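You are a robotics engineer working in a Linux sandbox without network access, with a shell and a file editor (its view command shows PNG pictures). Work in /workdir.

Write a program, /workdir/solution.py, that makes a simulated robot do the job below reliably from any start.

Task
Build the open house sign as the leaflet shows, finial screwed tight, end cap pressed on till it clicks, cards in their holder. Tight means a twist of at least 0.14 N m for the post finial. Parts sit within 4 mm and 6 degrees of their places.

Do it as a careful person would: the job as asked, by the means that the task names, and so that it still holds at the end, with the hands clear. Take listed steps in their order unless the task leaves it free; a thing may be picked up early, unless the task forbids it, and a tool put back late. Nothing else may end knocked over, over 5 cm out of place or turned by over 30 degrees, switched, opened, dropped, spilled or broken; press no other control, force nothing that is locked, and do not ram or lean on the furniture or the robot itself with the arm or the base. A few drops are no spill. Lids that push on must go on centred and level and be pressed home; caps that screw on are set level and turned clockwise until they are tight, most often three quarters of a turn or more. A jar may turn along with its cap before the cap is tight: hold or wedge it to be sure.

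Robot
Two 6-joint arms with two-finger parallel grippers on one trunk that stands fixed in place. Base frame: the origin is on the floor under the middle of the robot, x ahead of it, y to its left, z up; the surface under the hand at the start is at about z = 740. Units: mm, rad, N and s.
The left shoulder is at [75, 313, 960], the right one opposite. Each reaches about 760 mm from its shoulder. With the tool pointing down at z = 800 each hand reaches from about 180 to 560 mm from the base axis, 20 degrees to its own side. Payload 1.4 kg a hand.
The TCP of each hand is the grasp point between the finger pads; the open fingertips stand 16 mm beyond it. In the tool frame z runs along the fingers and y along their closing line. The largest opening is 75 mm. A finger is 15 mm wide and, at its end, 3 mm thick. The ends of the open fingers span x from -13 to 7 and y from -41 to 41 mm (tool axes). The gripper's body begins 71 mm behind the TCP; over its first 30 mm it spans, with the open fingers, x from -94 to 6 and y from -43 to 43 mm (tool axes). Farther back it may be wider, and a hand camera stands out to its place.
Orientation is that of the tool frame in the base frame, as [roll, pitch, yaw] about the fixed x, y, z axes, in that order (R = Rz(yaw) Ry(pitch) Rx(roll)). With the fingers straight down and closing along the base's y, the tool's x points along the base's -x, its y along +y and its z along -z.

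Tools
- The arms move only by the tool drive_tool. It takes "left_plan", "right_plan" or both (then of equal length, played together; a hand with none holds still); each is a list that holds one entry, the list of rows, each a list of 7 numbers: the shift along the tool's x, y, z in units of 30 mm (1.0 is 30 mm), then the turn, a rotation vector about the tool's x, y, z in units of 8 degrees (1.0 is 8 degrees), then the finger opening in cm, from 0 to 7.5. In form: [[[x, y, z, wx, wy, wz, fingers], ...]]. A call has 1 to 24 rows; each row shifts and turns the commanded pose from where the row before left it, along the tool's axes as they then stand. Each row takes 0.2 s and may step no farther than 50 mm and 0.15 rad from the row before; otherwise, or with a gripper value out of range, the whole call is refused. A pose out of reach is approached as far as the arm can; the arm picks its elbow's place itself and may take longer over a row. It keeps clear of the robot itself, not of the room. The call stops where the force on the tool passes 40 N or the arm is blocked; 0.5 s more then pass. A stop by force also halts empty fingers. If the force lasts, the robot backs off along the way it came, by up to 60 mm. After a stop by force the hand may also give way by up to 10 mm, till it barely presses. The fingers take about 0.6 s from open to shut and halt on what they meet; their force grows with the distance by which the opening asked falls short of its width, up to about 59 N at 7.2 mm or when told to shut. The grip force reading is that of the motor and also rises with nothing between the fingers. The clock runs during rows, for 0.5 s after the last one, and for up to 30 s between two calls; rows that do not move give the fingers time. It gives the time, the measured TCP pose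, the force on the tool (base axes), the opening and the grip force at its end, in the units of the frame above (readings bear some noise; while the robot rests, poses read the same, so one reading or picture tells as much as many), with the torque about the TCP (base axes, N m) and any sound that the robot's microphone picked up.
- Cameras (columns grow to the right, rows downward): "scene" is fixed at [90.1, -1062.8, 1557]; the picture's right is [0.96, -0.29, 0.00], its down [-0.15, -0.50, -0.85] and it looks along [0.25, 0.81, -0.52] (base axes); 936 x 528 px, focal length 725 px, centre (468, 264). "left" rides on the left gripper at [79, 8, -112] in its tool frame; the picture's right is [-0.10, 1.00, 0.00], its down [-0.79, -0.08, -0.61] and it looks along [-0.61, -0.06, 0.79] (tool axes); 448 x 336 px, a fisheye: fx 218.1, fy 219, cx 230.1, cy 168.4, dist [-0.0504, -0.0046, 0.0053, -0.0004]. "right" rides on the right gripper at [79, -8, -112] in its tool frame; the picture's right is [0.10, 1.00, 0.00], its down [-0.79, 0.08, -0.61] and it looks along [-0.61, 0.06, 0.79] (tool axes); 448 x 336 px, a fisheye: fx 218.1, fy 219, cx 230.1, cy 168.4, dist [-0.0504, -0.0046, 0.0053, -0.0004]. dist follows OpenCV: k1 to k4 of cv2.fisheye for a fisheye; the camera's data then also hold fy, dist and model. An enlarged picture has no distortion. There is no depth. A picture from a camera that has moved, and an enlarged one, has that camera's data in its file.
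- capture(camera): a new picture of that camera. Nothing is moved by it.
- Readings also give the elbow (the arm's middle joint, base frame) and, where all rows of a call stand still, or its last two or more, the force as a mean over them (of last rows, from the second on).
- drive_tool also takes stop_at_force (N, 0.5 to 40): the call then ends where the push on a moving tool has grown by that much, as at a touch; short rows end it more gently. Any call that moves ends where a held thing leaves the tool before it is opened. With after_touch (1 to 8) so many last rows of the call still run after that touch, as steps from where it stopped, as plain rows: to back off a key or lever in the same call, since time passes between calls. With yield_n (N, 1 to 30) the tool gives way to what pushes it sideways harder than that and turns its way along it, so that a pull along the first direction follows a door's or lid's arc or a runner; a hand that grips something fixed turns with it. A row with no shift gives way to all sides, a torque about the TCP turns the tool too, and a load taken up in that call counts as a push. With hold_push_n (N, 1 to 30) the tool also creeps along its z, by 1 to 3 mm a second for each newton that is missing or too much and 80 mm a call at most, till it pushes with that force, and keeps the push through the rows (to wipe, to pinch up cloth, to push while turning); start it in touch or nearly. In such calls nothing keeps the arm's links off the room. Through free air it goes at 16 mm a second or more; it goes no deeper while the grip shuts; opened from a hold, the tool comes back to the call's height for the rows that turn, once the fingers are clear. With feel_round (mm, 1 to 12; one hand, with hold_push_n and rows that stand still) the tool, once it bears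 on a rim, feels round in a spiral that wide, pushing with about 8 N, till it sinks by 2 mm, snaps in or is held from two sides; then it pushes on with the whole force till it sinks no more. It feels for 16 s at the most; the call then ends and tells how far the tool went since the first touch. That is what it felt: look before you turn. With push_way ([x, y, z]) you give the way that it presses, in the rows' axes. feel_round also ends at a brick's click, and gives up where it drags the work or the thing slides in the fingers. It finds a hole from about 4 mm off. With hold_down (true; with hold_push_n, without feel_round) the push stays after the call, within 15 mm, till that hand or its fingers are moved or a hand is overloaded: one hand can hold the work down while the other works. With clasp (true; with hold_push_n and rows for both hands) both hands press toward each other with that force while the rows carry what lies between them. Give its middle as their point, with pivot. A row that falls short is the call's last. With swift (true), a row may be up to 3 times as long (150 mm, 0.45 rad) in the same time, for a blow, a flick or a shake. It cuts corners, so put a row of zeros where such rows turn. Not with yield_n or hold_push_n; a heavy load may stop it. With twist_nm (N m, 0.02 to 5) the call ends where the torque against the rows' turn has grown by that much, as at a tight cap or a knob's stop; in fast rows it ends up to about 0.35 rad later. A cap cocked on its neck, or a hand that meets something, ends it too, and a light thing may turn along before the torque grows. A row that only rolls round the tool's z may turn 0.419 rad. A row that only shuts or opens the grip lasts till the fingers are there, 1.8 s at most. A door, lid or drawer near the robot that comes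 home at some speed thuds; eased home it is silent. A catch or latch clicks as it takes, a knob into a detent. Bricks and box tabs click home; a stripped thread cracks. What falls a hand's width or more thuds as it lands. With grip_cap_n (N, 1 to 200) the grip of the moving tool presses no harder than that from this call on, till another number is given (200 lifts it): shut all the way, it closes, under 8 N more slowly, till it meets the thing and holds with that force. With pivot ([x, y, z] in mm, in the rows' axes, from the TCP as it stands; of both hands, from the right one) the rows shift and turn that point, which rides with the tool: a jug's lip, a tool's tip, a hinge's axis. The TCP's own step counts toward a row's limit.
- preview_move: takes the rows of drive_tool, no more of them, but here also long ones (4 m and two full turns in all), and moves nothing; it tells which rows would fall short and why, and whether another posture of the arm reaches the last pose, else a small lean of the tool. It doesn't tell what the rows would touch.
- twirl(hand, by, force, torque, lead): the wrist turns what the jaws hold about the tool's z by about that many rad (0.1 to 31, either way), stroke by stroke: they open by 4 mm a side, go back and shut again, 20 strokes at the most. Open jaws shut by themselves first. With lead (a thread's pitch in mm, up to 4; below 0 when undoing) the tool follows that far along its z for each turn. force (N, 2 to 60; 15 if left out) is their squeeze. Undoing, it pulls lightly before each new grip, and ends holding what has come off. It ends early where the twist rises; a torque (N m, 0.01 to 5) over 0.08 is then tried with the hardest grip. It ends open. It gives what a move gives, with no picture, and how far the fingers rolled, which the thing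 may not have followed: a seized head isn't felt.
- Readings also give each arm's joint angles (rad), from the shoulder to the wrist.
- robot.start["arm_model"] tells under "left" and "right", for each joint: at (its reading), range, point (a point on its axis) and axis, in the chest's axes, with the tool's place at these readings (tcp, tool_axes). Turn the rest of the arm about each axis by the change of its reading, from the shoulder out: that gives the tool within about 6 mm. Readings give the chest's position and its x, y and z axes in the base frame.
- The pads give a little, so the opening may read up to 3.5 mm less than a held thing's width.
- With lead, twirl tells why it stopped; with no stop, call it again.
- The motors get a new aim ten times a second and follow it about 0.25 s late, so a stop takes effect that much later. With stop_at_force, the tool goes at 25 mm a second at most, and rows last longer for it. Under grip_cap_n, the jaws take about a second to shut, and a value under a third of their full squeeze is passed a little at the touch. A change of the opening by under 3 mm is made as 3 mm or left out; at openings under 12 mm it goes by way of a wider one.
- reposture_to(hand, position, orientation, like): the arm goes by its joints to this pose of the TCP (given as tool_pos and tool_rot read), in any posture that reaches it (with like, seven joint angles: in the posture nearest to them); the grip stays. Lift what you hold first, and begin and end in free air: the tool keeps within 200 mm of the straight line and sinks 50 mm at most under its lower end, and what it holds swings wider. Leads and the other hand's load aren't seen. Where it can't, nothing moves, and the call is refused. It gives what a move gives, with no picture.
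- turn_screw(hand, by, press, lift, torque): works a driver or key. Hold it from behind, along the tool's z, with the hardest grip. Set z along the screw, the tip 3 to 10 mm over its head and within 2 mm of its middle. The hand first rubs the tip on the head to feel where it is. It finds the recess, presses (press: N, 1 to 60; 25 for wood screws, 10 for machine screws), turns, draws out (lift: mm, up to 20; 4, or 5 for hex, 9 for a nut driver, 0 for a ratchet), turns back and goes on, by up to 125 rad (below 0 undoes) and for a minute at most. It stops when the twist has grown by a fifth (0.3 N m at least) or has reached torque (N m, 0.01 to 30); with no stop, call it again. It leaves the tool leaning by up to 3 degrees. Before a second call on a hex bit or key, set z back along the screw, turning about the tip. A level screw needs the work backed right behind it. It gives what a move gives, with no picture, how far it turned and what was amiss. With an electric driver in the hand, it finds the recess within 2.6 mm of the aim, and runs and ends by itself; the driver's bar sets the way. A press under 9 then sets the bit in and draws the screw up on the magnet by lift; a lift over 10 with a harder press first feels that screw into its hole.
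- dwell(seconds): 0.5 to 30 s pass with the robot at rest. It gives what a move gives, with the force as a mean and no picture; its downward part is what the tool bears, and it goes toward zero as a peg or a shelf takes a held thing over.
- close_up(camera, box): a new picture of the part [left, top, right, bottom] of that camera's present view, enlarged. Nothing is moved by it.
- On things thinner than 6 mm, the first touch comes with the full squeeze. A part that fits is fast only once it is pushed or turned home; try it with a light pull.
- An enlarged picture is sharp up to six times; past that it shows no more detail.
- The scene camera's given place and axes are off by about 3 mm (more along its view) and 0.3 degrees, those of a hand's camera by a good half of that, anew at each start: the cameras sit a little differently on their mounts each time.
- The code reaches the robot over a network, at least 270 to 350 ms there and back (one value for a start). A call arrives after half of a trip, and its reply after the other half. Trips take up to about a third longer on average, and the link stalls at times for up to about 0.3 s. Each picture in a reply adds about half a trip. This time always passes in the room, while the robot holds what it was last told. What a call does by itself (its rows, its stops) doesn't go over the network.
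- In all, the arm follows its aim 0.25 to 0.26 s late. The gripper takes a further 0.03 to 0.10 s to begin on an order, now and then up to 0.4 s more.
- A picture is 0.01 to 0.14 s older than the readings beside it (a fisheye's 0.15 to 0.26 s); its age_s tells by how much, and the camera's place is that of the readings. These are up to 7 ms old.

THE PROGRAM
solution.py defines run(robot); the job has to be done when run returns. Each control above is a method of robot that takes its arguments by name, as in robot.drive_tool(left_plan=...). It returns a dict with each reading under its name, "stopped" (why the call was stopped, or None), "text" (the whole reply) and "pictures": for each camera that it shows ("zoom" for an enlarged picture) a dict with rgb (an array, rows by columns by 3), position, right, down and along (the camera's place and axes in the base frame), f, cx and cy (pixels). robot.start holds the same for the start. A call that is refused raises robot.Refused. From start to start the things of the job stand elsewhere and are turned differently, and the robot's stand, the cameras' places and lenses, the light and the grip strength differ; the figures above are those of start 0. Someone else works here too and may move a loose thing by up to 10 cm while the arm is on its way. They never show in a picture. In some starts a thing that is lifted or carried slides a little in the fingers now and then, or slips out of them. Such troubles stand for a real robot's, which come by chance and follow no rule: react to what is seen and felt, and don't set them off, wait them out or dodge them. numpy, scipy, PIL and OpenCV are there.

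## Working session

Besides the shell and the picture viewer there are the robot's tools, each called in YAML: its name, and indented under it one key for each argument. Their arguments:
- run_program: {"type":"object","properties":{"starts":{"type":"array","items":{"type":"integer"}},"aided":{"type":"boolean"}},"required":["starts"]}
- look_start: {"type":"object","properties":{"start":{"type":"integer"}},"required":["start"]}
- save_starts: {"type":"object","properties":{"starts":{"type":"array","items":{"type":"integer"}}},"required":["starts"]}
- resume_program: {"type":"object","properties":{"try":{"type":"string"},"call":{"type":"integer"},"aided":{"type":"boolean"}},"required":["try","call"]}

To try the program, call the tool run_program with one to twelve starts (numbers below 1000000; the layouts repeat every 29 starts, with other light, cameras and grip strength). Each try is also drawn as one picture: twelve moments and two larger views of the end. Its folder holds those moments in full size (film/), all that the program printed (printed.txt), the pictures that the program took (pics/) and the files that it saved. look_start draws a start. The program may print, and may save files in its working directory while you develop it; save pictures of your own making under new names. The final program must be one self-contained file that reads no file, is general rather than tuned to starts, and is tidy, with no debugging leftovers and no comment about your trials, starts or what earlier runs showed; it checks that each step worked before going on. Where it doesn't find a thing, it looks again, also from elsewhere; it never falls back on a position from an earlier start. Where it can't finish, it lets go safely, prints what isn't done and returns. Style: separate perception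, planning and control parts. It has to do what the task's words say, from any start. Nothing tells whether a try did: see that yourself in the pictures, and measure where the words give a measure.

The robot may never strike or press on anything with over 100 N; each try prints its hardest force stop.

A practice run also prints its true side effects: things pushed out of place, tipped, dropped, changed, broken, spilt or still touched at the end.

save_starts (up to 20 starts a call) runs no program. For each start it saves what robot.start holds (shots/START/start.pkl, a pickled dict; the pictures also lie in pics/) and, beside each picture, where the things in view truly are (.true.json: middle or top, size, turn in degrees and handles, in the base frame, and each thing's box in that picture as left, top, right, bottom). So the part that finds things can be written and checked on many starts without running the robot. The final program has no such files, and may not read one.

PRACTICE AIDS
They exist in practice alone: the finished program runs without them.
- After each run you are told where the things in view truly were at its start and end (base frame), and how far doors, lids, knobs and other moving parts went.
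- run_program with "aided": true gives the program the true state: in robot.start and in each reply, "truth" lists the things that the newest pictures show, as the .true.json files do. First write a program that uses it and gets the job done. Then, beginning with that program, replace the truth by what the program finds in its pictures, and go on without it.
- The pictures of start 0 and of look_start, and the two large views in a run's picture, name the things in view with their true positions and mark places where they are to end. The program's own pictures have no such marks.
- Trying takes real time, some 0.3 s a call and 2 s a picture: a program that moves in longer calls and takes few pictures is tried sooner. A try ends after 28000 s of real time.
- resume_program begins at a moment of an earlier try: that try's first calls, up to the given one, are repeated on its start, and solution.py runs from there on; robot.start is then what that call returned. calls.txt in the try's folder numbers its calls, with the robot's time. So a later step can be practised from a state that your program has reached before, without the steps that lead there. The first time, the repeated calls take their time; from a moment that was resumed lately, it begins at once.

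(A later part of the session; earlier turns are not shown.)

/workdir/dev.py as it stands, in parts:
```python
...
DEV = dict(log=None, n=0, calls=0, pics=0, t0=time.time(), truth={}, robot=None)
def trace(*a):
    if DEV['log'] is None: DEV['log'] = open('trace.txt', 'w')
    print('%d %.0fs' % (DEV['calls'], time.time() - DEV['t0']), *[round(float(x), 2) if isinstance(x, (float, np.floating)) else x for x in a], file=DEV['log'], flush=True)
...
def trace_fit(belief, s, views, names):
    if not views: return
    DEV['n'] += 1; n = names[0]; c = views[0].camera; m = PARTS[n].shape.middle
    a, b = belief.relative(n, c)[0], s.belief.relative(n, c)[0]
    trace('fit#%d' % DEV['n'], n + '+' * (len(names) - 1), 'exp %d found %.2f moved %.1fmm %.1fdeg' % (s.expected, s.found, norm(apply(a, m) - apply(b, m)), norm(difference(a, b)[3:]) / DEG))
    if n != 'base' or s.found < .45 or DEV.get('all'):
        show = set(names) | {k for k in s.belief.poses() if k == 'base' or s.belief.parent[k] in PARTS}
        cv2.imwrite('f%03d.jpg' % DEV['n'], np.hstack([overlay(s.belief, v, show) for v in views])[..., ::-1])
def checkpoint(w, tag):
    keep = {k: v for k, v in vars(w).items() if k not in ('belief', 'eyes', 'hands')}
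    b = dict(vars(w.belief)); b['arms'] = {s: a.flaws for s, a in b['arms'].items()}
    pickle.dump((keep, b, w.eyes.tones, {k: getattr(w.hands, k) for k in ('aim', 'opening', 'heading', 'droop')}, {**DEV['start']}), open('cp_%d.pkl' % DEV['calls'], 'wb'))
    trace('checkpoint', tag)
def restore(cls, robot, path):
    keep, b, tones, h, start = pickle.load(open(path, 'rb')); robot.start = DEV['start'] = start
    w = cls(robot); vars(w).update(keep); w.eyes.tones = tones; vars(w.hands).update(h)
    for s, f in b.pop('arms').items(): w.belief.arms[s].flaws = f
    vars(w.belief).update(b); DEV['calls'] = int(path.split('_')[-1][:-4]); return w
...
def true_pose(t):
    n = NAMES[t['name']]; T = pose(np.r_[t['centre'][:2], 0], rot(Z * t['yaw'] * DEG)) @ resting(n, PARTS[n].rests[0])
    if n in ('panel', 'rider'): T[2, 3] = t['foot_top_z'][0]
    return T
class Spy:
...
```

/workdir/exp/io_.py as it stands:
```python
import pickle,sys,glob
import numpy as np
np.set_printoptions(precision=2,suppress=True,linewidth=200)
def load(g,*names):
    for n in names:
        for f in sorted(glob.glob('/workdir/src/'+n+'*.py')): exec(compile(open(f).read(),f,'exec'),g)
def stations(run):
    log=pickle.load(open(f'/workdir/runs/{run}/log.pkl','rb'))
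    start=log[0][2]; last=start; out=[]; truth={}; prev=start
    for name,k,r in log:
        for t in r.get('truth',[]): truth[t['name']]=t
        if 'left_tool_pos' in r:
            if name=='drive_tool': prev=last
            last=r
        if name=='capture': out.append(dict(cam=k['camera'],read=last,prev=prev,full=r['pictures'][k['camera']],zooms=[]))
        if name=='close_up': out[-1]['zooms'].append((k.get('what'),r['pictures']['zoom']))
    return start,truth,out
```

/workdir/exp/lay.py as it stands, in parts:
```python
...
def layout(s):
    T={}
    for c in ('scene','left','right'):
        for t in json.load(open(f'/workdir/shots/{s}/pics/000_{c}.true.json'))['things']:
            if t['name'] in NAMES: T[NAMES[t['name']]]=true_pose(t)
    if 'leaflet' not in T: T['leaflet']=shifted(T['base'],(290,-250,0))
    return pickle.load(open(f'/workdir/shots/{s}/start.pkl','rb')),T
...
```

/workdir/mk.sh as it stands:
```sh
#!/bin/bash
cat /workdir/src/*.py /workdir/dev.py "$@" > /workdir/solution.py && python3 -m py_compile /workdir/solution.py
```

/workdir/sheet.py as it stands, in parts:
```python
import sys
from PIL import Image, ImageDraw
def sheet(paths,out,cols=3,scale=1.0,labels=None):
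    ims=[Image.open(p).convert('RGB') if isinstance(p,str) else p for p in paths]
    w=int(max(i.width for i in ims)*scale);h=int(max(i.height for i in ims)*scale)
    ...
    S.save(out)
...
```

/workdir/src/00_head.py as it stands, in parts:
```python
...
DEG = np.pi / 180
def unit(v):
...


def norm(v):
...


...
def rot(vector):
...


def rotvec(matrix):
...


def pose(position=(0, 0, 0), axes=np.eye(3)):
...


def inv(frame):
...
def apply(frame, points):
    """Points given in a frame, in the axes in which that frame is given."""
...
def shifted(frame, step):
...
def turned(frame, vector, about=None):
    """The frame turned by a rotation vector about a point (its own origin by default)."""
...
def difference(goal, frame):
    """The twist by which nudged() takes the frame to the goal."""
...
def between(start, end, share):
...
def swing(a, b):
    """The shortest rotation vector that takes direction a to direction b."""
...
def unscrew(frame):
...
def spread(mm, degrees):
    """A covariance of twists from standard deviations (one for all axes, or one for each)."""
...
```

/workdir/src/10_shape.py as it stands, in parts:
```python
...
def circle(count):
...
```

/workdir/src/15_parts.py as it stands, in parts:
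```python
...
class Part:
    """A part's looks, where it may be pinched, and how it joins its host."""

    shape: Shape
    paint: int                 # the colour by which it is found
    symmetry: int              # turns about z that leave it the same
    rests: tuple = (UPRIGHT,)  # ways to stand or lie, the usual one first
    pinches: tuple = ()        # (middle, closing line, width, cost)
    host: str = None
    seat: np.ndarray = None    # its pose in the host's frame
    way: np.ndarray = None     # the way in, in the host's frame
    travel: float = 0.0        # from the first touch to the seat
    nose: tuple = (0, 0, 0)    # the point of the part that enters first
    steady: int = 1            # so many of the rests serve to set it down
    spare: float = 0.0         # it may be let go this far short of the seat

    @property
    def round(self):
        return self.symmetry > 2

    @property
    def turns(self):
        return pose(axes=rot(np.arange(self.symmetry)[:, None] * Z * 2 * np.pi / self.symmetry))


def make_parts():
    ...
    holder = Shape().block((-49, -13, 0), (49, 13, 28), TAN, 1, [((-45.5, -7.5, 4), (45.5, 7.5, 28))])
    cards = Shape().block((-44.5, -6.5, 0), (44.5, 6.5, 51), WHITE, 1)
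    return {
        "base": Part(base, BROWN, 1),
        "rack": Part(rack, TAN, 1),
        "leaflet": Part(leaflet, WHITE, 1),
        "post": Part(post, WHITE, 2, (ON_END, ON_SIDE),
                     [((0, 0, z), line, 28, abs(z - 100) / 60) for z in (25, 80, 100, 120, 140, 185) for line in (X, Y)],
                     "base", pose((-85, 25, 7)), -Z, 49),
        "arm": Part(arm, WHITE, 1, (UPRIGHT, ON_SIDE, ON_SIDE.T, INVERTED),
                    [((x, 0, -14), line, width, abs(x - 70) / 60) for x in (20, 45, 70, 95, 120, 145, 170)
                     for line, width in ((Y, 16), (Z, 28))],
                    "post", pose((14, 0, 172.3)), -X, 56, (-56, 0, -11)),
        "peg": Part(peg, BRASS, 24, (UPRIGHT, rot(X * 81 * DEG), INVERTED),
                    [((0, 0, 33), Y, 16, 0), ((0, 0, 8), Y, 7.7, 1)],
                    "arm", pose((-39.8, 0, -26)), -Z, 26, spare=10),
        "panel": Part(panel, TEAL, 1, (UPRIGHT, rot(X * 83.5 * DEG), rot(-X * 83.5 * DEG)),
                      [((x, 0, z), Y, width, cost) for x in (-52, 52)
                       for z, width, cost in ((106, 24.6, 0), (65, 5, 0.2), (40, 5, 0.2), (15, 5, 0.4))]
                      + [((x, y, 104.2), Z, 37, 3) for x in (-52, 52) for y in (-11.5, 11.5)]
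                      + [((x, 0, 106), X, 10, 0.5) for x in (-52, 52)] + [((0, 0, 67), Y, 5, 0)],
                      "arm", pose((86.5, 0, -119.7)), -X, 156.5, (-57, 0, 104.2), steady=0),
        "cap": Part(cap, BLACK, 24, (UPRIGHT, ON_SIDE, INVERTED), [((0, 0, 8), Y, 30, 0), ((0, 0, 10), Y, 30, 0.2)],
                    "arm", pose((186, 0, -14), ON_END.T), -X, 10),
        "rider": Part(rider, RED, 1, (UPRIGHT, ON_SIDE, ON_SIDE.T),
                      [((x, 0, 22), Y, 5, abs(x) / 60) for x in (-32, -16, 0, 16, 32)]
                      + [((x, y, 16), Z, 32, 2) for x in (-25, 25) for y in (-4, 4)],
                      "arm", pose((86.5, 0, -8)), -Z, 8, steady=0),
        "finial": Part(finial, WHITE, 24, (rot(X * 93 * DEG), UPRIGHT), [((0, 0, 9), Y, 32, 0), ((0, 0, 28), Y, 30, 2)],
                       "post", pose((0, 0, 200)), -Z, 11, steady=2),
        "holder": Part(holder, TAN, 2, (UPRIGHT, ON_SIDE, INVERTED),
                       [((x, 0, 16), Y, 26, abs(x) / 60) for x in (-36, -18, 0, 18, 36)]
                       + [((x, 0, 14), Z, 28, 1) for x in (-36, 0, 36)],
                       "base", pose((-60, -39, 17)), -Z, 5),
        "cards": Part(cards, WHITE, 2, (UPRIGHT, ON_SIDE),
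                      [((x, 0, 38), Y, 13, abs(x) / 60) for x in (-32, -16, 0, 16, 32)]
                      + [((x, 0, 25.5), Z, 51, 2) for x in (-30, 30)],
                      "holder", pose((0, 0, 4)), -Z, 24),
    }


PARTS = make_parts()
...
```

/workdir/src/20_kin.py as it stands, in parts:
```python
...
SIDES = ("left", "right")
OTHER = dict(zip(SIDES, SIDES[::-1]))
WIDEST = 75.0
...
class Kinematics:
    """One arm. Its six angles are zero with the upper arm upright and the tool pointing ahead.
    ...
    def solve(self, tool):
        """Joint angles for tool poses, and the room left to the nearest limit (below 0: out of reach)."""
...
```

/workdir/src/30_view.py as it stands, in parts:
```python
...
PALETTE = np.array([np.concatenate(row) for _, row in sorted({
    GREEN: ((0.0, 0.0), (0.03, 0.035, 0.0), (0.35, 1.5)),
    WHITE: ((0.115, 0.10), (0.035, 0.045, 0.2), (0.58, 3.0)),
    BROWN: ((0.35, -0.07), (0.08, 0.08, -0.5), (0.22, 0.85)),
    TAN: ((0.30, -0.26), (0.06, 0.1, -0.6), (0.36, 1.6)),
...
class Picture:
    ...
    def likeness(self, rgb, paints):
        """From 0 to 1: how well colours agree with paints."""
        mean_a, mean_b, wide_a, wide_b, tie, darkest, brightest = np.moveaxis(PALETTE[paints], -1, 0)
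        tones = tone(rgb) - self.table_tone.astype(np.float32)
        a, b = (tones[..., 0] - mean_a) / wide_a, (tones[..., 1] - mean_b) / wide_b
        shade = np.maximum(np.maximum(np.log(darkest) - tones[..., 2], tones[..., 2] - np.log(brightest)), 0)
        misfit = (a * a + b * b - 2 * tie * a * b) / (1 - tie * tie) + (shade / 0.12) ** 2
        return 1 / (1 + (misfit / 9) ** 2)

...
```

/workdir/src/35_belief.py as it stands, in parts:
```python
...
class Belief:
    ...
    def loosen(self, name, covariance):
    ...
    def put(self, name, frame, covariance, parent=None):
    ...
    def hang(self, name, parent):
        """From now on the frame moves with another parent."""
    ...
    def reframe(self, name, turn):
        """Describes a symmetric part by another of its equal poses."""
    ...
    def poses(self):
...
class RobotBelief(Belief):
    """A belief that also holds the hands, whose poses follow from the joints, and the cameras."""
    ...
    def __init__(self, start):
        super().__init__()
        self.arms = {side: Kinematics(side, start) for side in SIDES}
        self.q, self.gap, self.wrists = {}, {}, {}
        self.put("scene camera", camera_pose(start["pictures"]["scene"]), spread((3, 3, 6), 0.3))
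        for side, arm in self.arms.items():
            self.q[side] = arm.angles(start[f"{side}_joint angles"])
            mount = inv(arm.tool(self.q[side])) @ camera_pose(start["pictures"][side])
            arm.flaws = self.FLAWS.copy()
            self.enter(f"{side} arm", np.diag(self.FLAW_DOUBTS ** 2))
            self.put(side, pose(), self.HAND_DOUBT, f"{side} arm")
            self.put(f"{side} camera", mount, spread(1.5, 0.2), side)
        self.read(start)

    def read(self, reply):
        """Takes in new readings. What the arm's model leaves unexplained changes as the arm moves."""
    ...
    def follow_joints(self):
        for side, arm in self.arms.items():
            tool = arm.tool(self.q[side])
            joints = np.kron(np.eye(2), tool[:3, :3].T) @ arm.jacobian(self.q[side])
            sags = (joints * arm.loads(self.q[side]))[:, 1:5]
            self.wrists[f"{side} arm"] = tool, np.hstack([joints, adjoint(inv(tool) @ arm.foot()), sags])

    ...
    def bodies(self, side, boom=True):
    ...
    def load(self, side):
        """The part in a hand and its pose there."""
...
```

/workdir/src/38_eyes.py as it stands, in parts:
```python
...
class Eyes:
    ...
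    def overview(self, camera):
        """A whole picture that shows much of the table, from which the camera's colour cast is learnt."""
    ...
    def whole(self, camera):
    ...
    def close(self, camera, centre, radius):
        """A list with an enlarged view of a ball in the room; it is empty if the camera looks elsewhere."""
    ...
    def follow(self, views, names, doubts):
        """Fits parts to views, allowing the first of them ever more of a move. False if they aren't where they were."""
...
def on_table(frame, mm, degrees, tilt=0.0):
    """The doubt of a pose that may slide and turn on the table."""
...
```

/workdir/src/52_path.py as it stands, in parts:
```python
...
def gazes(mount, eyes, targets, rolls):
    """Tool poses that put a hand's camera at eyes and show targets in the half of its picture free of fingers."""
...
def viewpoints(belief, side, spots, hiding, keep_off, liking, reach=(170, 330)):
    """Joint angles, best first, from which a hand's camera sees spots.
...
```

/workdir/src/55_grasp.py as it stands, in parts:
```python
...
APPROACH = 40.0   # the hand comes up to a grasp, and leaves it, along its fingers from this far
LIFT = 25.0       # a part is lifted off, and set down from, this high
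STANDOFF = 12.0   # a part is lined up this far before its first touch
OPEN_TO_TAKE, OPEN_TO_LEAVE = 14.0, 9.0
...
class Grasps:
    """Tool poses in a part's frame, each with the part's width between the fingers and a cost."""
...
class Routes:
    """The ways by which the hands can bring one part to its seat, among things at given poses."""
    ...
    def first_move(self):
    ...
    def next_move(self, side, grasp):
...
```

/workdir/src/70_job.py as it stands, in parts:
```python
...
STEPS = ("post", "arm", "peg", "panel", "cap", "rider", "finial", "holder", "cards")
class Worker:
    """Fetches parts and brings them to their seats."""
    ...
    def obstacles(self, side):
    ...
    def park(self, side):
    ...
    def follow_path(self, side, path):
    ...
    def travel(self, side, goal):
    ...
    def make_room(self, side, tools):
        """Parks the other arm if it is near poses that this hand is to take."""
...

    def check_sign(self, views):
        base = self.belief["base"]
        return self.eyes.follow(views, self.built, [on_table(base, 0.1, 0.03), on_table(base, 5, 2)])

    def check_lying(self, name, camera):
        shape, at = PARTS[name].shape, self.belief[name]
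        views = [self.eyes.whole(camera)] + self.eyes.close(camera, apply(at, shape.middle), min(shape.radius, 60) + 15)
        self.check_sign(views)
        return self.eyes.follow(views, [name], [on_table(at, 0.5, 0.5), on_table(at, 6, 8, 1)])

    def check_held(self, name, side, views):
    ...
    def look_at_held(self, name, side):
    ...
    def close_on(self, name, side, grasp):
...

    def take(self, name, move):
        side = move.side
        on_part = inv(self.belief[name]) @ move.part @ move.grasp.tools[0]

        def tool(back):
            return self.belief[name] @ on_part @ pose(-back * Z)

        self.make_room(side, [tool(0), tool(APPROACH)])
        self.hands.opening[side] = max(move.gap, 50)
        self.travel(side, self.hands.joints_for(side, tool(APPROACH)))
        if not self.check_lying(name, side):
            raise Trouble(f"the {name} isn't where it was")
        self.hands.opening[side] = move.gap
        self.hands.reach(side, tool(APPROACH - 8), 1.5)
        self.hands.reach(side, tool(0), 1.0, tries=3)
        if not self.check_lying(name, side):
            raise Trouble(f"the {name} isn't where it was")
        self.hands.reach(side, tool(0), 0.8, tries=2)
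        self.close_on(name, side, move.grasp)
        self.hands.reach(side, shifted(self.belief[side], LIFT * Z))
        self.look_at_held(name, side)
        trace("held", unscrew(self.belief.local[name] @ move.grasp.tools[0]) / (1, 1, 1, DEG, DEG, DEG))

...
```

View /workdir/v/a.png

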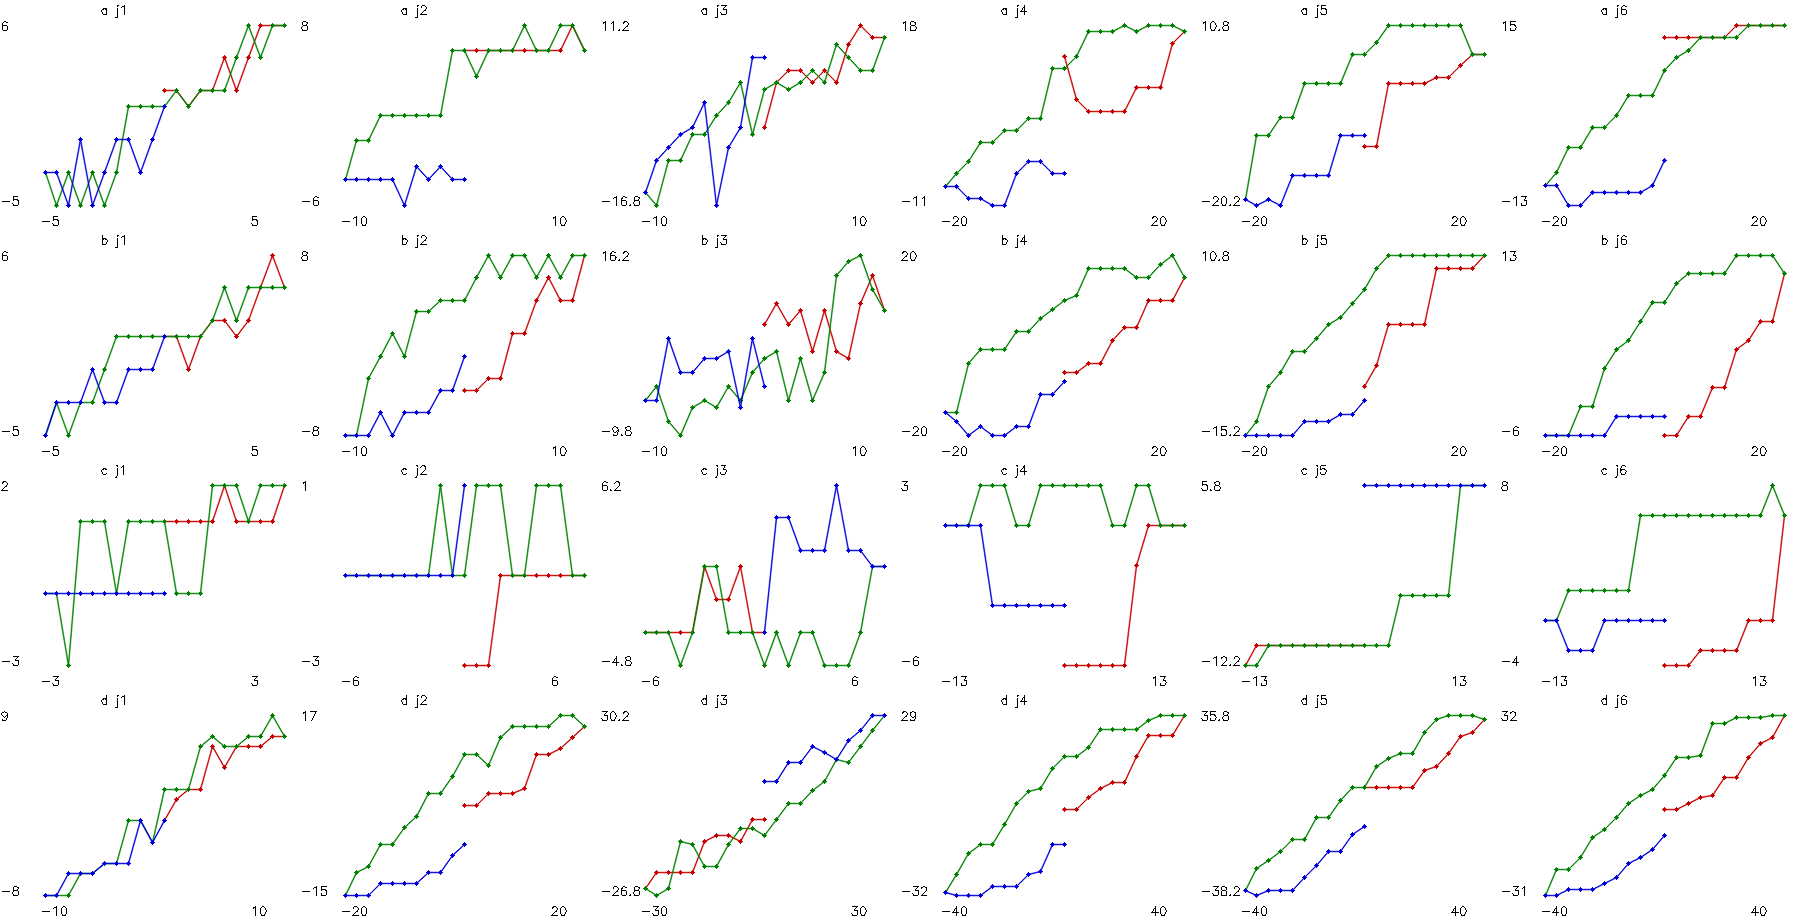

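```bash
cd /workdir && python3 - <<'EOF'
import re
def sub(f,a,b,n=1):
    s=open('src/'+f).read(); assert a in s,(f,a); open('src/'+f,'w').write(s.replace(a,b) if n==0 else s.replace(a,b,n))
sub('15_parts.py','pose((-85, 25, 7)), -Z, 49)','pose((-85, 25, 12)), -Z, 44)')
sub('15_parts.py','''[((x, 0, 38), Y, 13, abs(x) / 60) for x in (-32, -16, 0, 16, 32)]
                      + [((x, 0, 25.5), Z, 51, 2) for x in (-30, 30)],''','[((x, 0, 38), Y, 13, abs(x) / 60) for x in (-32, -16, 0, 16, 32)],')
sub('35_belief.py','self.q, self.gap, self.wrists = {}, {}, {}','self.q, self.gap, self.wrists, self.flex = {}, {}, {}, dict.fromkeys(SIDES, 0.0)')
sub('35_belief.py','''            tool = arm.tool(self.q[side])
            joints''','''            tool = arm.tool(self.q[side] + self.flex[side])
            joints''')
sub('30_view.py','GREEN: ((0.0, 0.0), (0.03, 0.035, 0.0), (0.35, 1.5))','GREEN: ((0.0, 0.0), (0.03, 0.035, 0.0), (0.25, 1.5))')
sub('30_view.py','(0.22, 0.85)','(0.15, 0.85)')
sub('30_view.py','''        a, b = (tones[..., 0] - mean_a) / wide_a, (tones[..., 1] - mean_b) / wide_b
''','''        grain = 1.2 / (rgb.mean(-1) + 4)
        a, b = (tones[..., 0] - mean_a) / np.hypot(wide_a, grain), (tones[..., 1] - mean_b) / np.hypot(wide_b, grain)
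''')
EOF
cat > ed.py <<'EOF'
def sub(f,a,b,n=1):
    p=f if '/' in f or f=='dev.py' else '/workdir/src/'+f
    s=open(p).read(); assert a in s,(f,a); open(p,'w').write(s.replace(a,b) if n==0 else s.replace(a,b,n))
def cut(f,a,b,new):
    p=f if '/' in f or f=='dev.py' else '/workdir/src/'+f
    s=open(p).read(); i=s.index(a); j=s.index(b,i+1) if b else len(s); open(p,'w').write(s[:i]+new+s[j:])
EOF
cat > src/60_hands.py <<'EOF'
# ======================================================================================
# Control: moving the arms
# ======================================================================================

class Trouble(Exception):
    """A step did not go as it should; the text says how."""


class Hands:
    """Drives the soft arms by joint angles, making up for their friction and droop from the readings."""

    FRICTION = np.array([0.8, 3.2, 1.5, 6.5, 6.5, 7.5]) / 1000  # how far each joint trails its aim
    STIFFNESS = np.array([400, 400, 400, 17, 17, 17])           # N m for each rad
    FLEX = 0.3  # under a push the links bend by this share of what the motors give

    def __init__(self, robot, belief):
        self.robot, self.belief, self.reply = robot, belief, robot.start
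        self.drawn = {side: Kinematics(side, robot.start) for side in SIDES}
        self.aim, self.opening = dict(belief.q), dict.fromkeys(SIDES, WIDEST)
        self.droop = {side: np.zeros(6) for side in SIDES}
        self.heard = ""

    def call(self, control, **arguments):
        self.reply = control(**arguments)
        self.heard += self.reply["text"].split("chest axes")[-1]
        self.belief.read(self.reply)

    def renew_aim(self, side):
        """Commands the present pose outright, so that the aim from which rows count is known."""
        self.aim[side], self.belief.flex[side] = self.within_limits(side, self.belief.q[side]), 0.0
        tool = self.drawn[side].tool(self.aim[side])
        self.call(self.robot.reposture_to, hand=side, position=tool[:3, 3].tolist(),
                  orientation=Rotation.from_matrix(tool[:3, :3]).as_euler("xyz").tolist(),
                  like=list(map(float, self.reply[f"{side}_joint angles"])))

    def within_limits(self, side, q):
        return np.clip(q, self.drawn[side].low + (0.01, 0.01, -0.05, 0.01, 0.01, 0.01), self.drawn[side].high - 0.01)

    def drive(self, aims, pace=1.0, pressing=False, **options):
        """Leads each named hand through its joint aims, in rows of at most pace times the longest allowed."""
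        tracks = {side: np.vstack([self.aim[side], self.within_limits(side, np.array(q))]) for side, q in aims.items()}
        knots = np.arange(len(next(iter(tracks.values()))), dtype=float)

        def rows_at(side, times):
            tools = self.drawn[side].tool(np.stack([np.interp(times, knots, q) for q in tracks[side].T], 1))
            steps = inv(tools[:-1]) @ tools[1:]
            return np.c_[steps[:, :3, 3] / 30, rotvec(steps[:, :3, :3]) / (8 * DEG),
                         np.full(len(steps), self.opening[side] / 10)]

        fine = np.linspace(0, knots[-1], 8 * len(knots) - 7)
        sizes = np.max([np.maximum(norm(rows[:, :3]) / 1.45, norm(rows[:, 3:6]) / 0.95)
                        for rows in (rows_at(side, fine) for side in tracks)], 0)
        counts = np.maximum(np.ceil(8 * sizes.reshape(-1, 8).max(1) / pace), 1)
        times = np.concatenate([[0], *(k + np.arange(1, count + 1) / count for k, count in enumerate(counts))])
        for first in range(0, len(times) - 1, 24):
            plans = {f"{side}_plan": [rows_at(side, times[first:first + 25]).tolist()] for side in tracks}
            self.call(self.robot.drive_tool, **plans, **options)
            if why := self.reply["stopped"]:
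                for side in tracks:
                    self.renew_aim(side)
                raise Trouble(f"a move was stopped: {why}")
        for side, track in tracks.items():
            self.aim[side] = track[-1]
            self.belief.flex[side] = pressing * self.FLEX * (self.belief.q[side] + self.droop[side] - self.aim[side])
        self.belief.follow_joints()

    def joints_for(self, side, tools):
        q, room = self.belief.arms[side].solve(tools @ inv(self.belief.local[side]))
        if np.min(room) < -0.12:
            raise Trouble(f"the {side} hand can't reach that far")
        return q

    def lead(self, side, step):
        """How far the aim must lie beyond the joints while they make a step."""
        return self.droop[side] + np.clip(step, -self.FRICTION, self.FRICTION)

    def go(self, side, waypoints, pace=1.0):
        """Goes through joint waypoints in free air, and learns the droop from where it arrives."""
        aims = waypoints + self.lead(side, np.diff([self.belief.q[side], *waypoints], axis=0))
        self.drive({side: [*aims, aims[-1]]}, pace)
        self.droop[side] = np.clip(self.droop[side] + 0.4 * (waypoints[-1] - self.belief.q[side]), -0.05, 0.05)

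    def reach(self, side, tool, step=12.0):
        """Goes straight to a true tool pose."""
        start = self.belief[side]
        count = int(norm(difference(tool, start) * (1, 1, 1, 150, 150, 150)) / step) + 1
        self.go(side, self.joints_for(side, np.array([between(start, tool, k / count) for k in range(1, count + 1)])))

    def bend_for(self, side, force, point, torque=(0, 0, 0)):
        """How far the aim must lie beyond the joints to press with a force at a point."""
        jacobian = self.belief.arms[side].jacobian(self.belief.q[side], point)
        return (1 + self.FLEX) * jacobian.T @ np.r_[np.asarray(force) / 1000, torque] / self.STIFFNESS

    def grip(self, side, opening, force=200):
        self.opening[side] = float(np.clip(opening, 0, WIDEST))
        self.drive({side: [self.aim[side]] * 3}, grip_cap_n=force)
        return self.belief.gap[side]


class Glide:
    """Leads a hand along a straight way, on which tool_at gives its pose for each depth.

    While the joints keep turning the same way their lag stays the same, so that a point of the
    hand (nose gives it in the tool's frame) can be steered finely by small shifts of the aim.
    """

    def __init__(self, hands, side, tool_at, nose=lambda: np.zeros(3)):
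        self.hands, self.side, self.tool_at, self.nose = hands, side, tool_at, nose
        self.bias, self.asked, self.steps = np.zeros(6), self.depth, 0

    @property
    def way(self):
        return (self.tool_at(1) - self.tool_at(0))[:3, 3]

    @property
    def point(self):
        return apply(self.hands.belief[self.side], self.nose())

    def miss(self, depth):
        return self.point - apply(self.tool_at(depth), self.nose())

    @property
    def depth(self):
        return self.miss(0) @ self.way

    @property
    def aside(self):
        return norm(self.miss(self.depth))

    def aims(self, depths):
        def joints(depth):
            tool = self.tool_at(depth)
            return self.hands.joints_for(self.side, shifted(turned(tool, self.bias[3:], apply(tool, self.nose())), self.bias[:3]))

        ahead = np.where(np.diff([self.asked, *depths]) < 0, -10, 10)
        self.asked = depths[-1]
        return np.array([joints(depth) + self.hands.lead(self.side, joints(depth + step) - joints(depth))
                         for depth, step in zip(depths, ahead)])

    def stations(self, depth, step):
        return np.linspace(self.asked, depth, int(abs(depth - self.asked) / step) + 3)[1:]

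    def steer_to(self, depth):
        """Goes on through free air, and learns from where the nose arrives."""
        self.hands.drive({self.side: self.aims(self.stations(depth, 8))})
        askew = difference(self.hands.belief[self.side], self.tool_at(depth))[3:]
        trace("steer", depth, self.miss(depth), askew / DEG)
        self.steps += 1
        self.bias -= max(0.9 - 0.1 * self.steps, 0.5) * np.r_[self.miss(depth), askew * (norm(askew) > 0.8 * DEG)]

    def home_in(self, depth, within, tries=4):
        for _ in range(tries):
            self.steer_to(depth)
            if self.aside < within:
                break

    def press_to(self, depth, force=0.0, wiggle=0.0):
        """Goes on in touch and ends pushing with a force; a wiggle circles about the way meanwhile."""
        aims = self.aims([*self.stations(depth, 3)] + [depth] * (16 if wiggle else 1))
        way, point, count = self.way, self.point, len(aims)
        aims += np.minimum(np.arange(1, count + 1) / 3, 1)[:, None] * self.hands.bend_for(self.side, force * way, point)
        jacobian = self.hands.belief.arms[self.side].jacobian(self.hands.belief.q[self.side], point)
        for k in range(1, count - 1) if wiggle else ():
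            out = wiggle * min(k / (count - 6), 1) * rot(way * k * 1.2) @ unit(np.cross(way, (1, 2, 3)))
            aims[k] += np.linalg.solve(jacobian, np.r_[out, 0, 0, 0]) + self.hands.bend_for(self.side, 0.6 * out, point)
        self.hands.drive({self.side: aims}, pressing=True)
        trace("press", depth, force, wiggle, "->", self.depth, self.miss(self.depth), difference(self.hands.belief[self.side], self.tool_at(depth))[3:] / DEG, self.hands.reply[f"{self.side}_contact_force"])
        return self.depth

    def relax(self):
        hands, side = self.hands, self.side
        self.asked = self.depth
        hands.drive({side: [hands.belief.q[side] + hands.belief.flex[side] + hands.droop[side]] * 2}, pace=0.5)


EOF
python3 - <<'EOF'
import sys; sys.path.insert(0,'/workdir')
from ed import *
cut('70_job.py','    def check_sign(self, views):','    def check_lying','''    def check_sign(self, views):
        for name in self.built[1:]:
            self.belief.loosen(name, spread(0.1, 0.15))
        base = self.belief["base"]
        return self.eyes.follow(views, self.built, [on_table(base, 0.2, 0.06), on_table(base, 5, 2)])

''')
cut('70_job.py','    def take(self, name, move):',None,'''    def come_up(self, name, move, look):
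        """Brings the open fingers round a part; look checks where the part is."""
        side = move.side
        on_part = inv(self.belief[name]) @ move.part @ move.grasp.tools[0]

        def tool_at(depth):
            return self.belief[name] @ on_part @ pose(depth * Z)

        self.hands.opening[side] = max(move.gap, 50)
        self.travel(side, self.hands.joints_for(side, tool_at(-APPROACH)))
        look()
        self.hands.opening[side] = move.gap
        glide = Glide(self.hands, side, tool_at)
        glide.home_in(10 - APPROACH, 2.5, tries=2)
        glide.steer_to(-16)
        glide.steer_to(-6)
        look()
        glide.home_in(0, 1.0, tries=3)

    def take(self, name, move):
        def look():
            if not self.check_lying(name, side):
                raise Trouble(f"the {name} isn't where it was")

        side, tool = move.side, move.part @ move.grasp.tools[0]
        self.make_room(side, [tool, tool @ pose(-APPROACH * Z)])
        self.come_up(name, move, look)
        self.close_on(name, side, move.grasp)
        self.hands.reach(side, shifted(self.belief[side], LIFT * Z), step=6)
        self.look_at_held(name, side)
        trace("held", unscrew(self.belief.local[name] @ move.grasp.tools[0]) / (1, 1, 1, DEG, DEG, DEG))

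    def let_go(self, side):
        self.hands.grip(side, max(self.belief.gap[side] + OPEN_TO_LEAVE + 2, 16))
        self.hands.reach(side, self.belief[side] @ pose(-APPROACH * Z), step=8)

    def hand_over(self, name, side, move):
        def look():
            middle, radius = apply(self.belief[name], PARTS[name].shape.middle), PARTS[name].shape.radius + 10
            self.check_held(name, side, [view for camera in SIDES for view in self.eyes.close(camera, middle, radius)]
                            + [self.eyes.whole(move.side)])

        tool = move.part @ inv(self.belief.local[name])
        self.make_room(side, [tool])
        self.travel(side, self.hands.joints_for(side, tool))
        self.come_up(name, replace(move, part=self.belief[name]), look)
        self.close_on(name, move.side, move.grasp)
        self.let_go(side)
        self.look_at_held(name, move.side)

    def set_down(self, name, side, move):
        def tool_at(depth):
            return shifted(move.part, -depth * Z) @ inv(self.belief.local[name])

        self.make_room(side, [tool_at(-LIFT), tool_at(0)])
        self.travel(side, self.hands.joints_for(side, tool_at(-LIFT)))
        self.look_at_held(name, side)
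        glide = Glide(self.hands, side, tool_at)
        for depth in (-16, -9, -4):
            glide.steer_to(depth)
        glide.press_to(1, 1.5)
        glide.relax()
        lying = shifted(move.part, (self.belief[name] - move.part)[:3, 3] * (1, 1, 0))
        self.belief.put(name, lying, on_table(lying, 2, 3, 0.5))
        self.let_go(side)
        if not self.check_lying(name, side):
            raise Trouble(f"the {name} didn't stay where it was set down")

    # ---- placing

    def watch(self, side, spots, tools, way):
        """Brings the other hand's camera to see spots from across this hand's line of sight."""
        belief, other = self.belief, OTHER[side]
        arm = belief.arms[side]
        sweep = [body for q in arm.solve(np.array(tools))[0] for body in arm.bodies(q, belief.gap[side] + OPEN_TO_LEAVE)]
        own = unit(belief[f"{side} camera"][:3, 3] - spots.mean(0))
        blind = unit(own - way * (own @ way))
        options = viewpoints(belief, other, spots, self.obstacles(other), self.obstacles(other) + sweep,
                             lambda ways: -1.5 * (ways @ blind) ** 2 - (ways @ own) ** 2 + 2 * np.minimum(ways[:, 2], 0.55))
        self.hands.opening[other] = WIDEST
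        for q in options[:4]:
            path = self.path(other, q)
            if path is not None:
                return self.follow_path(other, path)

    def views_of(self, spot, side):
        return [self.eyes.whole(side), *self.eyes.close(side, spot, 55),
                *self.eyes.close(OTHER[side], spot, 160), *self.eyes.close(OTHER[side], spot, 55)]

    def look_at_joint(self, name, glide):
        views = self.views_of(glide.point, glide.side)
        self.check_sign(views)
        self.check_held(name, glide.side, views)
        trace("seen", glide.depth, glide.miss(glide.depth), difference(self.belief[glide.side], glide.tool_at(0))[3:] / DEG)

    def enter(self, name, glide, mouth):
        """Gets a part's nose into the mouth that lies at the given depth."""
        for attempt in range(5):
            self.look_at_joint(name, glide)
            for gap in (8, 5):
                glide.steer_to(mouth - gap)
            self.look_at_joint(name, glide)
            glide.steer_to(mouth - 3.5)
            glide.home_in(mouth - 2, 0.6)
            for force, wiggle in ((1, 0), (2, 1.5)):
                if glide.press_to(mouth + 4, force, wiggle) > mouth + 3:
                    return
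            self.look_at_joint(name, glide)
            if glide.depth > mouth + 2.5:
                return
            glide.relax()
            glide.steer_to(mouth - STANDOFF)
        raise Trouble(f"the {name} doesn't go in")

    def push_home(self, name, glide, goal):
        while glide.asked < goal - 1 and glide.depth > glide.asked - 5:
            glide.press_to(min(glide.asked + 15, goal), 1)
        for force, wiggle in ((3, 0), (3, 1), (5, 1.5), (10, 1)):
            glide.press_to(min(glide.depth + 8, goal), force, wiggle)
            self.belief.loosen(glide.side, spread(1, 0.3))
            self.look_at_joint(name, glide)
            if glide.depth > goal - 0.8:
                return glide.relax()
        glide.relax()
        raise Trouble(f"the {name} doesn't go home")

    def place(self, name, side, move):
        part, belief, hands = PARTS[name], self.belief, self.hands
        belief.reframe(name, inv(move.part) @ belief[part.host] @ part.seat)

        def tool_at(depth):
            return belief[part.host] @ shifted(part.seat, (depth - part.travel) * part.way + part.lift * Z) @ inv(belief.local[name])

        way, goal = belief[part.host][:3, :3] @ part.way, part.travel - part.spare
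        tools = [tool_at(-STANDOFF), tool_at(goal / 2), tool_at(goal), tool_at(goal) @ pose(-APPROACH * Z)]
        self.make_room(side, tools)
        self.travel(side, hands.joints_for(side, tools[0]))
        mouth = apply(belief[part.host] @ part.seat, part.noses[0]) - way * (part.travel + 4)
        self.watch(side, mouth + 12 * circle(5) @ rot(swing(Z, way)).T, tools, way)
        checkpoint(self, name + " lined up")
        glide = Glide(hands, side, tool_at)
        for nose in part.noses:
            mouth = norm(np.subtract(nose, part.noses[0]))
            glide.nose = lambda: apply(belief.local[name], nose)
            while glide.asked < mouth - STANDOFF - 5:
                glide.press_to(min(glide.asked + 25, mouth - STANDOFF))
            self.enter(name, glide, mouth)
        {"cap": self.press_on, "finial": self.screw_on}.get(name, self.push_home)(name, glide, goal)
        belief.hang(name, part.host)
        trace("released at", unscrew(inv(part.seat) @ belief.local[name]) / (1, 1, 1, DEG, DEG, DEG))
        belief.put(name, part.seat, spread(1.5, 1), part.host)
        self.let_go(side)
        views = self.views_of(apply(belief[name], part.shape.middle), side)
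        self.check_sign(views)
        ok = self.eyes.follow(views, [name], [spread(0, 0), spread(5, 3)])
        trace("PLACED", name, ok, unscrew(inv(part.seat) @ belief.local[name]) / (1, 1, 1, DEG, DEG, DEG))
        self.built.append(name)

    def press_on(self, name, glide, goal):
        checkpoint(self, "cap on the stud")
        raise SystemExit

    def screw_on(self, name, glide, goal):
        raise SystemExit

    def advance(self, name):
        """Makes the next move that brings a part nearer to its seat."""
        belief, side = self.belief, self.belief.parent[name]
        routes = Routes(name, belief.arms, belief.poses())
        if side is None:
            move = routes.first_move()
        else:
            move = routes.next_move(side, Grasps(inv(belief.local[name])[None], np.array([belief.gap[side] + 1]), np.zeros(1)))
        trace("MOVE", name, move.kind, side or move.side, move.cost)
        if not np.isfinite(move.cost):
            raise Trouble(f"no way is found to bring the {name} to its place")
        if side is None:
            self.take(name, move)
        else:
            {"place": self.place, "hand over": self.hand_over, "set down": self.set_down}[move.kind](name, side, move)
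        checkpoint(self, name + " " + move.kind)


''')
sub('15_parts.py','    nose: tuple = (0, 0, 0)    # the point of the part that enters first','    noses: tuple = ((0, 0, 0),)  # the points of the part that enter, one after the other')
sub('15_parts.py','''short of the seat
''','''short of the seat
    lift: float = 0.0          # on its way in it rides this far above the seat
''')
sub('15_parts.py','-X, 56, (-56, 0, -11))','-X, 56, [(-56, 0, -11)])')
sub('15_parts.py','156.5, (-57, 0, 104.2), steady=0)','156.5, [(-57, 0, 104.2), (47, 0, 104.2)], steady=0, lift=1.4)')
EOF
cat > exp/r1.py <<'EOF'
SURVEY=[('left',(300,330,1130),(430,300,740)),('left',(380,170,1130),(600,120,740)),('left',(260,110,1130),(380,40,740)),('right',(260,-110,1130),(380,-100,740)),('right',(360,-200,1130),(580,-200,740)),('right',(300,-380,1130),(430,-390,740))]
def begin(robot):
    w=Worker(Spy(robot)); B=w.belief
    for h in SIDES: w.hands.renew_aim(h)
    def upd(views):
        for n,t in DEV['truth'].items():
            if n not in B.local: T=true_pose(t); B.put(n,T,on_table(T,2,2,{'base':.02,'panel':2,'rider':2,'finial':2}.get(n,.2)))
        w.check_sign(views)
        for n in B.poses():
            if n!='base': w.eyes.follow(views,[n],[spread(0,0)])
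    DEV['quiet']=True
    upd([w.eyes.overview('scene')])
    for h in SIDES: w.park(h)
    for i,(h,e,t) in enumerate(SURVEY):
        if i==3: w.park('left')
        w.travel(h,w.hands.joints_for(h,gazes(B.local[h+' camera'],np.array(e,float),t,0.))); upd([w.eyes.overview(h)])
    for h in SIDES: trace(h,B.arms[h].flaws/np.r_[[DEG]*6,1,1,1,[DEG]*7])
    DEV['quiet']=False; checkpoint(w,'surveyed')
    return w
def run(robot):
    w=restore(Worker,Spy(robot),CP) if CP else begin(robot)
    try:
        for name in TODO:
            while name not in w.built: w.advance(name)
    except (Trouble,SystemExit) as e: trace('END',repr(e)); print(repr(e))
EOF
python3 - <<'EOF'
import sys; sys.path.insert(0,'/workdir')
from ed import *
sub('dev.py',"    if not views: return\n","    if not views or DEV.get('quiet'): return\n")
EOF
cat > go.sh <<'EOF'
#!/bin/bash
# go.sh [checkpoint] [todo...]
cd /workdir; cp=${1:-}; shift
{ [ -n "$cp" ] && [ "$cp" != - ] && echo "CP='/workdir/runs/$cp.pkl'" || echo "CP=None"; [ -n "$1" ] && echo "TODO='$*'.split()" || echo "TODO=STEPS"; } > exp/cfg.py
./mk.sh exp/cfg.py exp/r1.py
EOF
chmod +x go.sh; ./go.sh
```

```text
(no output)
```

run_program:
  starts: [0]
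  aided: true

```text
start 0: the program crashed; ended at 12 s after 7 calls; force stops 0; side effects: none; picture: runs/019_start0/film.png
truly, at the start (base frame, mm): sign post middle [294.0, 145.0, 754.0], turned -76.0 degrees; sign arm middle [341.0, -114.0, 754.0], turned -79.0 degrees; brass locking peg middle [603.0, -143.0, 760.0], turned 43.0 degrees; hanging sign panel middle [500.0, 253.0, 806.0], turned -104.0 degrees; rider strip middle [466.0, 288.0, 764.0], turned -104.0 degrees; card holder middle [449.0, -250.0, 754.0], turned 50.0 degrees; sales card pack middle [659.0, 284.0, 765.0], turned 125.0 degrees; arm end cap middle [270.0, -227.0, 749.0], turned -50.0 degrees; post finial middle [242.0, -68.0, 755.0], turned -176.0 degrees; sign base middle [470.0, -25.0, 768.0], turned -90.0 degrees; sign parts rack middle [460.0, 263.0, 749.0], turned -104.0 degrees
truly, at the end (base frame, mm): sign post middle [294.0, 145.0, 754.0], turned -76.0 degrees; sign arm middle [341.0, -114.0, 754.0], turned -79.0 degrees; brass locking peg middle [603.0, -143.0, 760.0], turned 43.0 degrees; hanging sign panel middle [500.0, 253.0, 806.0], turned -104.0 degrees; rider strip middle [466.0, 288.0, 764.0], turned -104.0 degrees; card holder middle [449.0, -250.0, 754.0], turned 50.0 degrees; sales card pack middle [659.0, 284.0, 765.0], turned 125.0 degrees; arm end cap middle [270.0, -227.0, 749.0], turned -50.0 degrees; post finial middle [242.0, -68.0, 755.0], turned -176.0 degrees; sign parts rack middle [460.0, 263.0, 749.0], turned -104.0 degrees; sign base middle [470.0, -25.0, 768.0], turned -90.0 degrees
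Traceback (most recent call last):
  File "solution.py", line 2019, in run
    w=restore(Worker,Spy(robot),CP) if CP else begin(robot)
                                               ~~~~~^^^^^^^
  File "solution.py", line 2014, in begin
    w.travel(h,w.hands.joints_for(h,gazes(B.local[h+' camera'],np.array(e,float),t,0.))); upd([w.eyes.overview(h)])
               ~~~~~~~~~~~~~~~~~~^^^^^^^^^^^^^^^^^^^^^^^^^^^^^^^^^^^^^^^^^^^^^^^^^^^^^^
  File "solution.py", line 1559, in joints_for
    raise Trouble(f"the {side} hand can't reach that far")
<run_path>.Trouble: the left hand can't reach that far
```

```bash
cd /workdir && cat runs/019*/trace.txt | cut -c1-150 | head -230; cat runs/019*/printed.txt | tail
```

```text
  File "solution.py", line 2019, in run
    w=restore(Worker,Spy(robot),CP) if CP else begin(robot)
                                               ~~~~~^^^^^^^
  File "solution.py", line 2014, in begin
    w.travel(h,w.hands.joints_for(h,gazes(B.local[h+' camera'],np.array(e,float),t,0.))); upd([w.eyes.overview(h)])
               ~~~~~~~~~~~~~~~~~~^^^^^^^^^^^^^^^^^^^^^^^^^^^^^^^^^^^^^^^^^^^^^^^^^^^^^^
  File "solution.py", line 1559, in joints_for
    raise Trouble(f"the {side} hand can't reach that far")
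<run_path>.Trouble: the left hand can't reach that farcat: 'runs/019*/trace.txt': No such file or directory
```

```bash
cd /workdir && cat > exp/t5.py <<'EOF'
exec(open('/workdir/exp/lay.py').read()); load(globals(),'0','1','2','3','5')
exec(open('/workdir/exp/r1.py').readline())
print([layout(s)[0]['chest position'][2] for s in range(15)],[layout(s)[0]['arm_model']['left']['point'][0] for s in range(15)])
st,W=layout(0); B=RobotBelief(st)
for h,e,t in SURVEY: print(h,B.arms[h].solve(gazes(B.local[h+' camera'],np.array(e,float),t,0.)))
print(B.arms[h].low,B.arms[h].high)
for q in ([0,-.35,-.1,1.35,0,0],[0,-.35,.05,1.3,0,0],[0,-.1,-.2,1.3,0,0],[0,.1,-.4,1.15,0,0],[0,-.5,.25,1.35,0,0]):
    C=B.arms['left'].tool(np.array(q))@B.local['left camera']; print(q,B.arms['left'].tool(np.array(q))[:3,3],C[:3,3],C[:3,3]+C[:3,2]*(740-C[2,3])/C[2,2])
EOF
python3 exp/t5.py
```

```text
[960.1, 960.0, 960.0, 959.9, 960.0, 960.1, 960.0, 960.0, 960.2, 960.1, 959.8, 960.1, 960.0, 960.0, 960.1] [[60.0, 300.0, -40.9], [60.0, 300.0, -40.9], [60.0, 300.0, -40.9], [60.0, 300.0, -40.9], [60.0, 300.0, -40.9], [60.0, 300.0, -40.9], [60.0, 300.0, -40.9], [60.0, 300.0, -40.9], [60.0, 300.0, -40.9], [60.0, 300.0, -40.9], [60.0, 300.0, -40.9], [60.0, 300.0, -40.9], [60.0, 300.0, -40.9], [60.0, 300.0, -40.9], [60.0, 300.0, -40.9]]
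left (array([ 0.05,  0.34, -0.34,  1.49, -0.07,  0.11]), np.float64(0.042427326391976106))
left (array([-0.32,  0.89, -1.33,  1.72, -0.02, -0.25]), np.float64(-0.23614282313711232))
left (array([-0.57,  0.42, -0.44,  1.47, -0.1 , -0.44]), np.float64(0.06637269724168182))
right (array([ 0.56,  0.42, -0.45,  1.53, -0.  ,  0.54]), np.float64(0.005128208086086827))
right (array([ 0.26,  0.62, -0.83,  1.52, -0.06,  0.25]), np.float64(0.014167666751542463))
right (array([-0.2 ,  0.37, -0.37,  1.49, -0.01, -0.18]), np.float64(0.04360330116157152))
[-2.58 -1.54 -1.13 -1.54 -1.54 -2.06] [3.02 2.06 1.48 1.54 1.54 2.06]
[0, -0.35, -0.1, 1.35, 0, 0] [ 295.13  299.9  1151.95] [ 163.39  307.96 1191.26] [1964.7   195.54  740.  ]
[0, -0.35, 0.05, 1.3, 0, 0] [ 295.19  299.9  1110.81] [ 168.03  307.96 1163.04] [1344.37  232.28  740.  ]
[0, -0.1, -0.2, 1.3, 0, 0] [ 359.46  299.9  1125.69] [ 232.36  307.96 1178.1 ] [1445.37  229.88  740.  ]
[0, 0.1, -0.4, 1.15, 0, 0] [ 444.94  299.9  1141.79] [ 311.52  307.96 1174.93] [2468.26  174.76  740.  ]
[0, -0.5, 0.25, 1.35, 0, 0] [ 242.64  299.9  1075.31] [ 121.22  307.96 1139.79] [962.39 251.58 740.  ]
```

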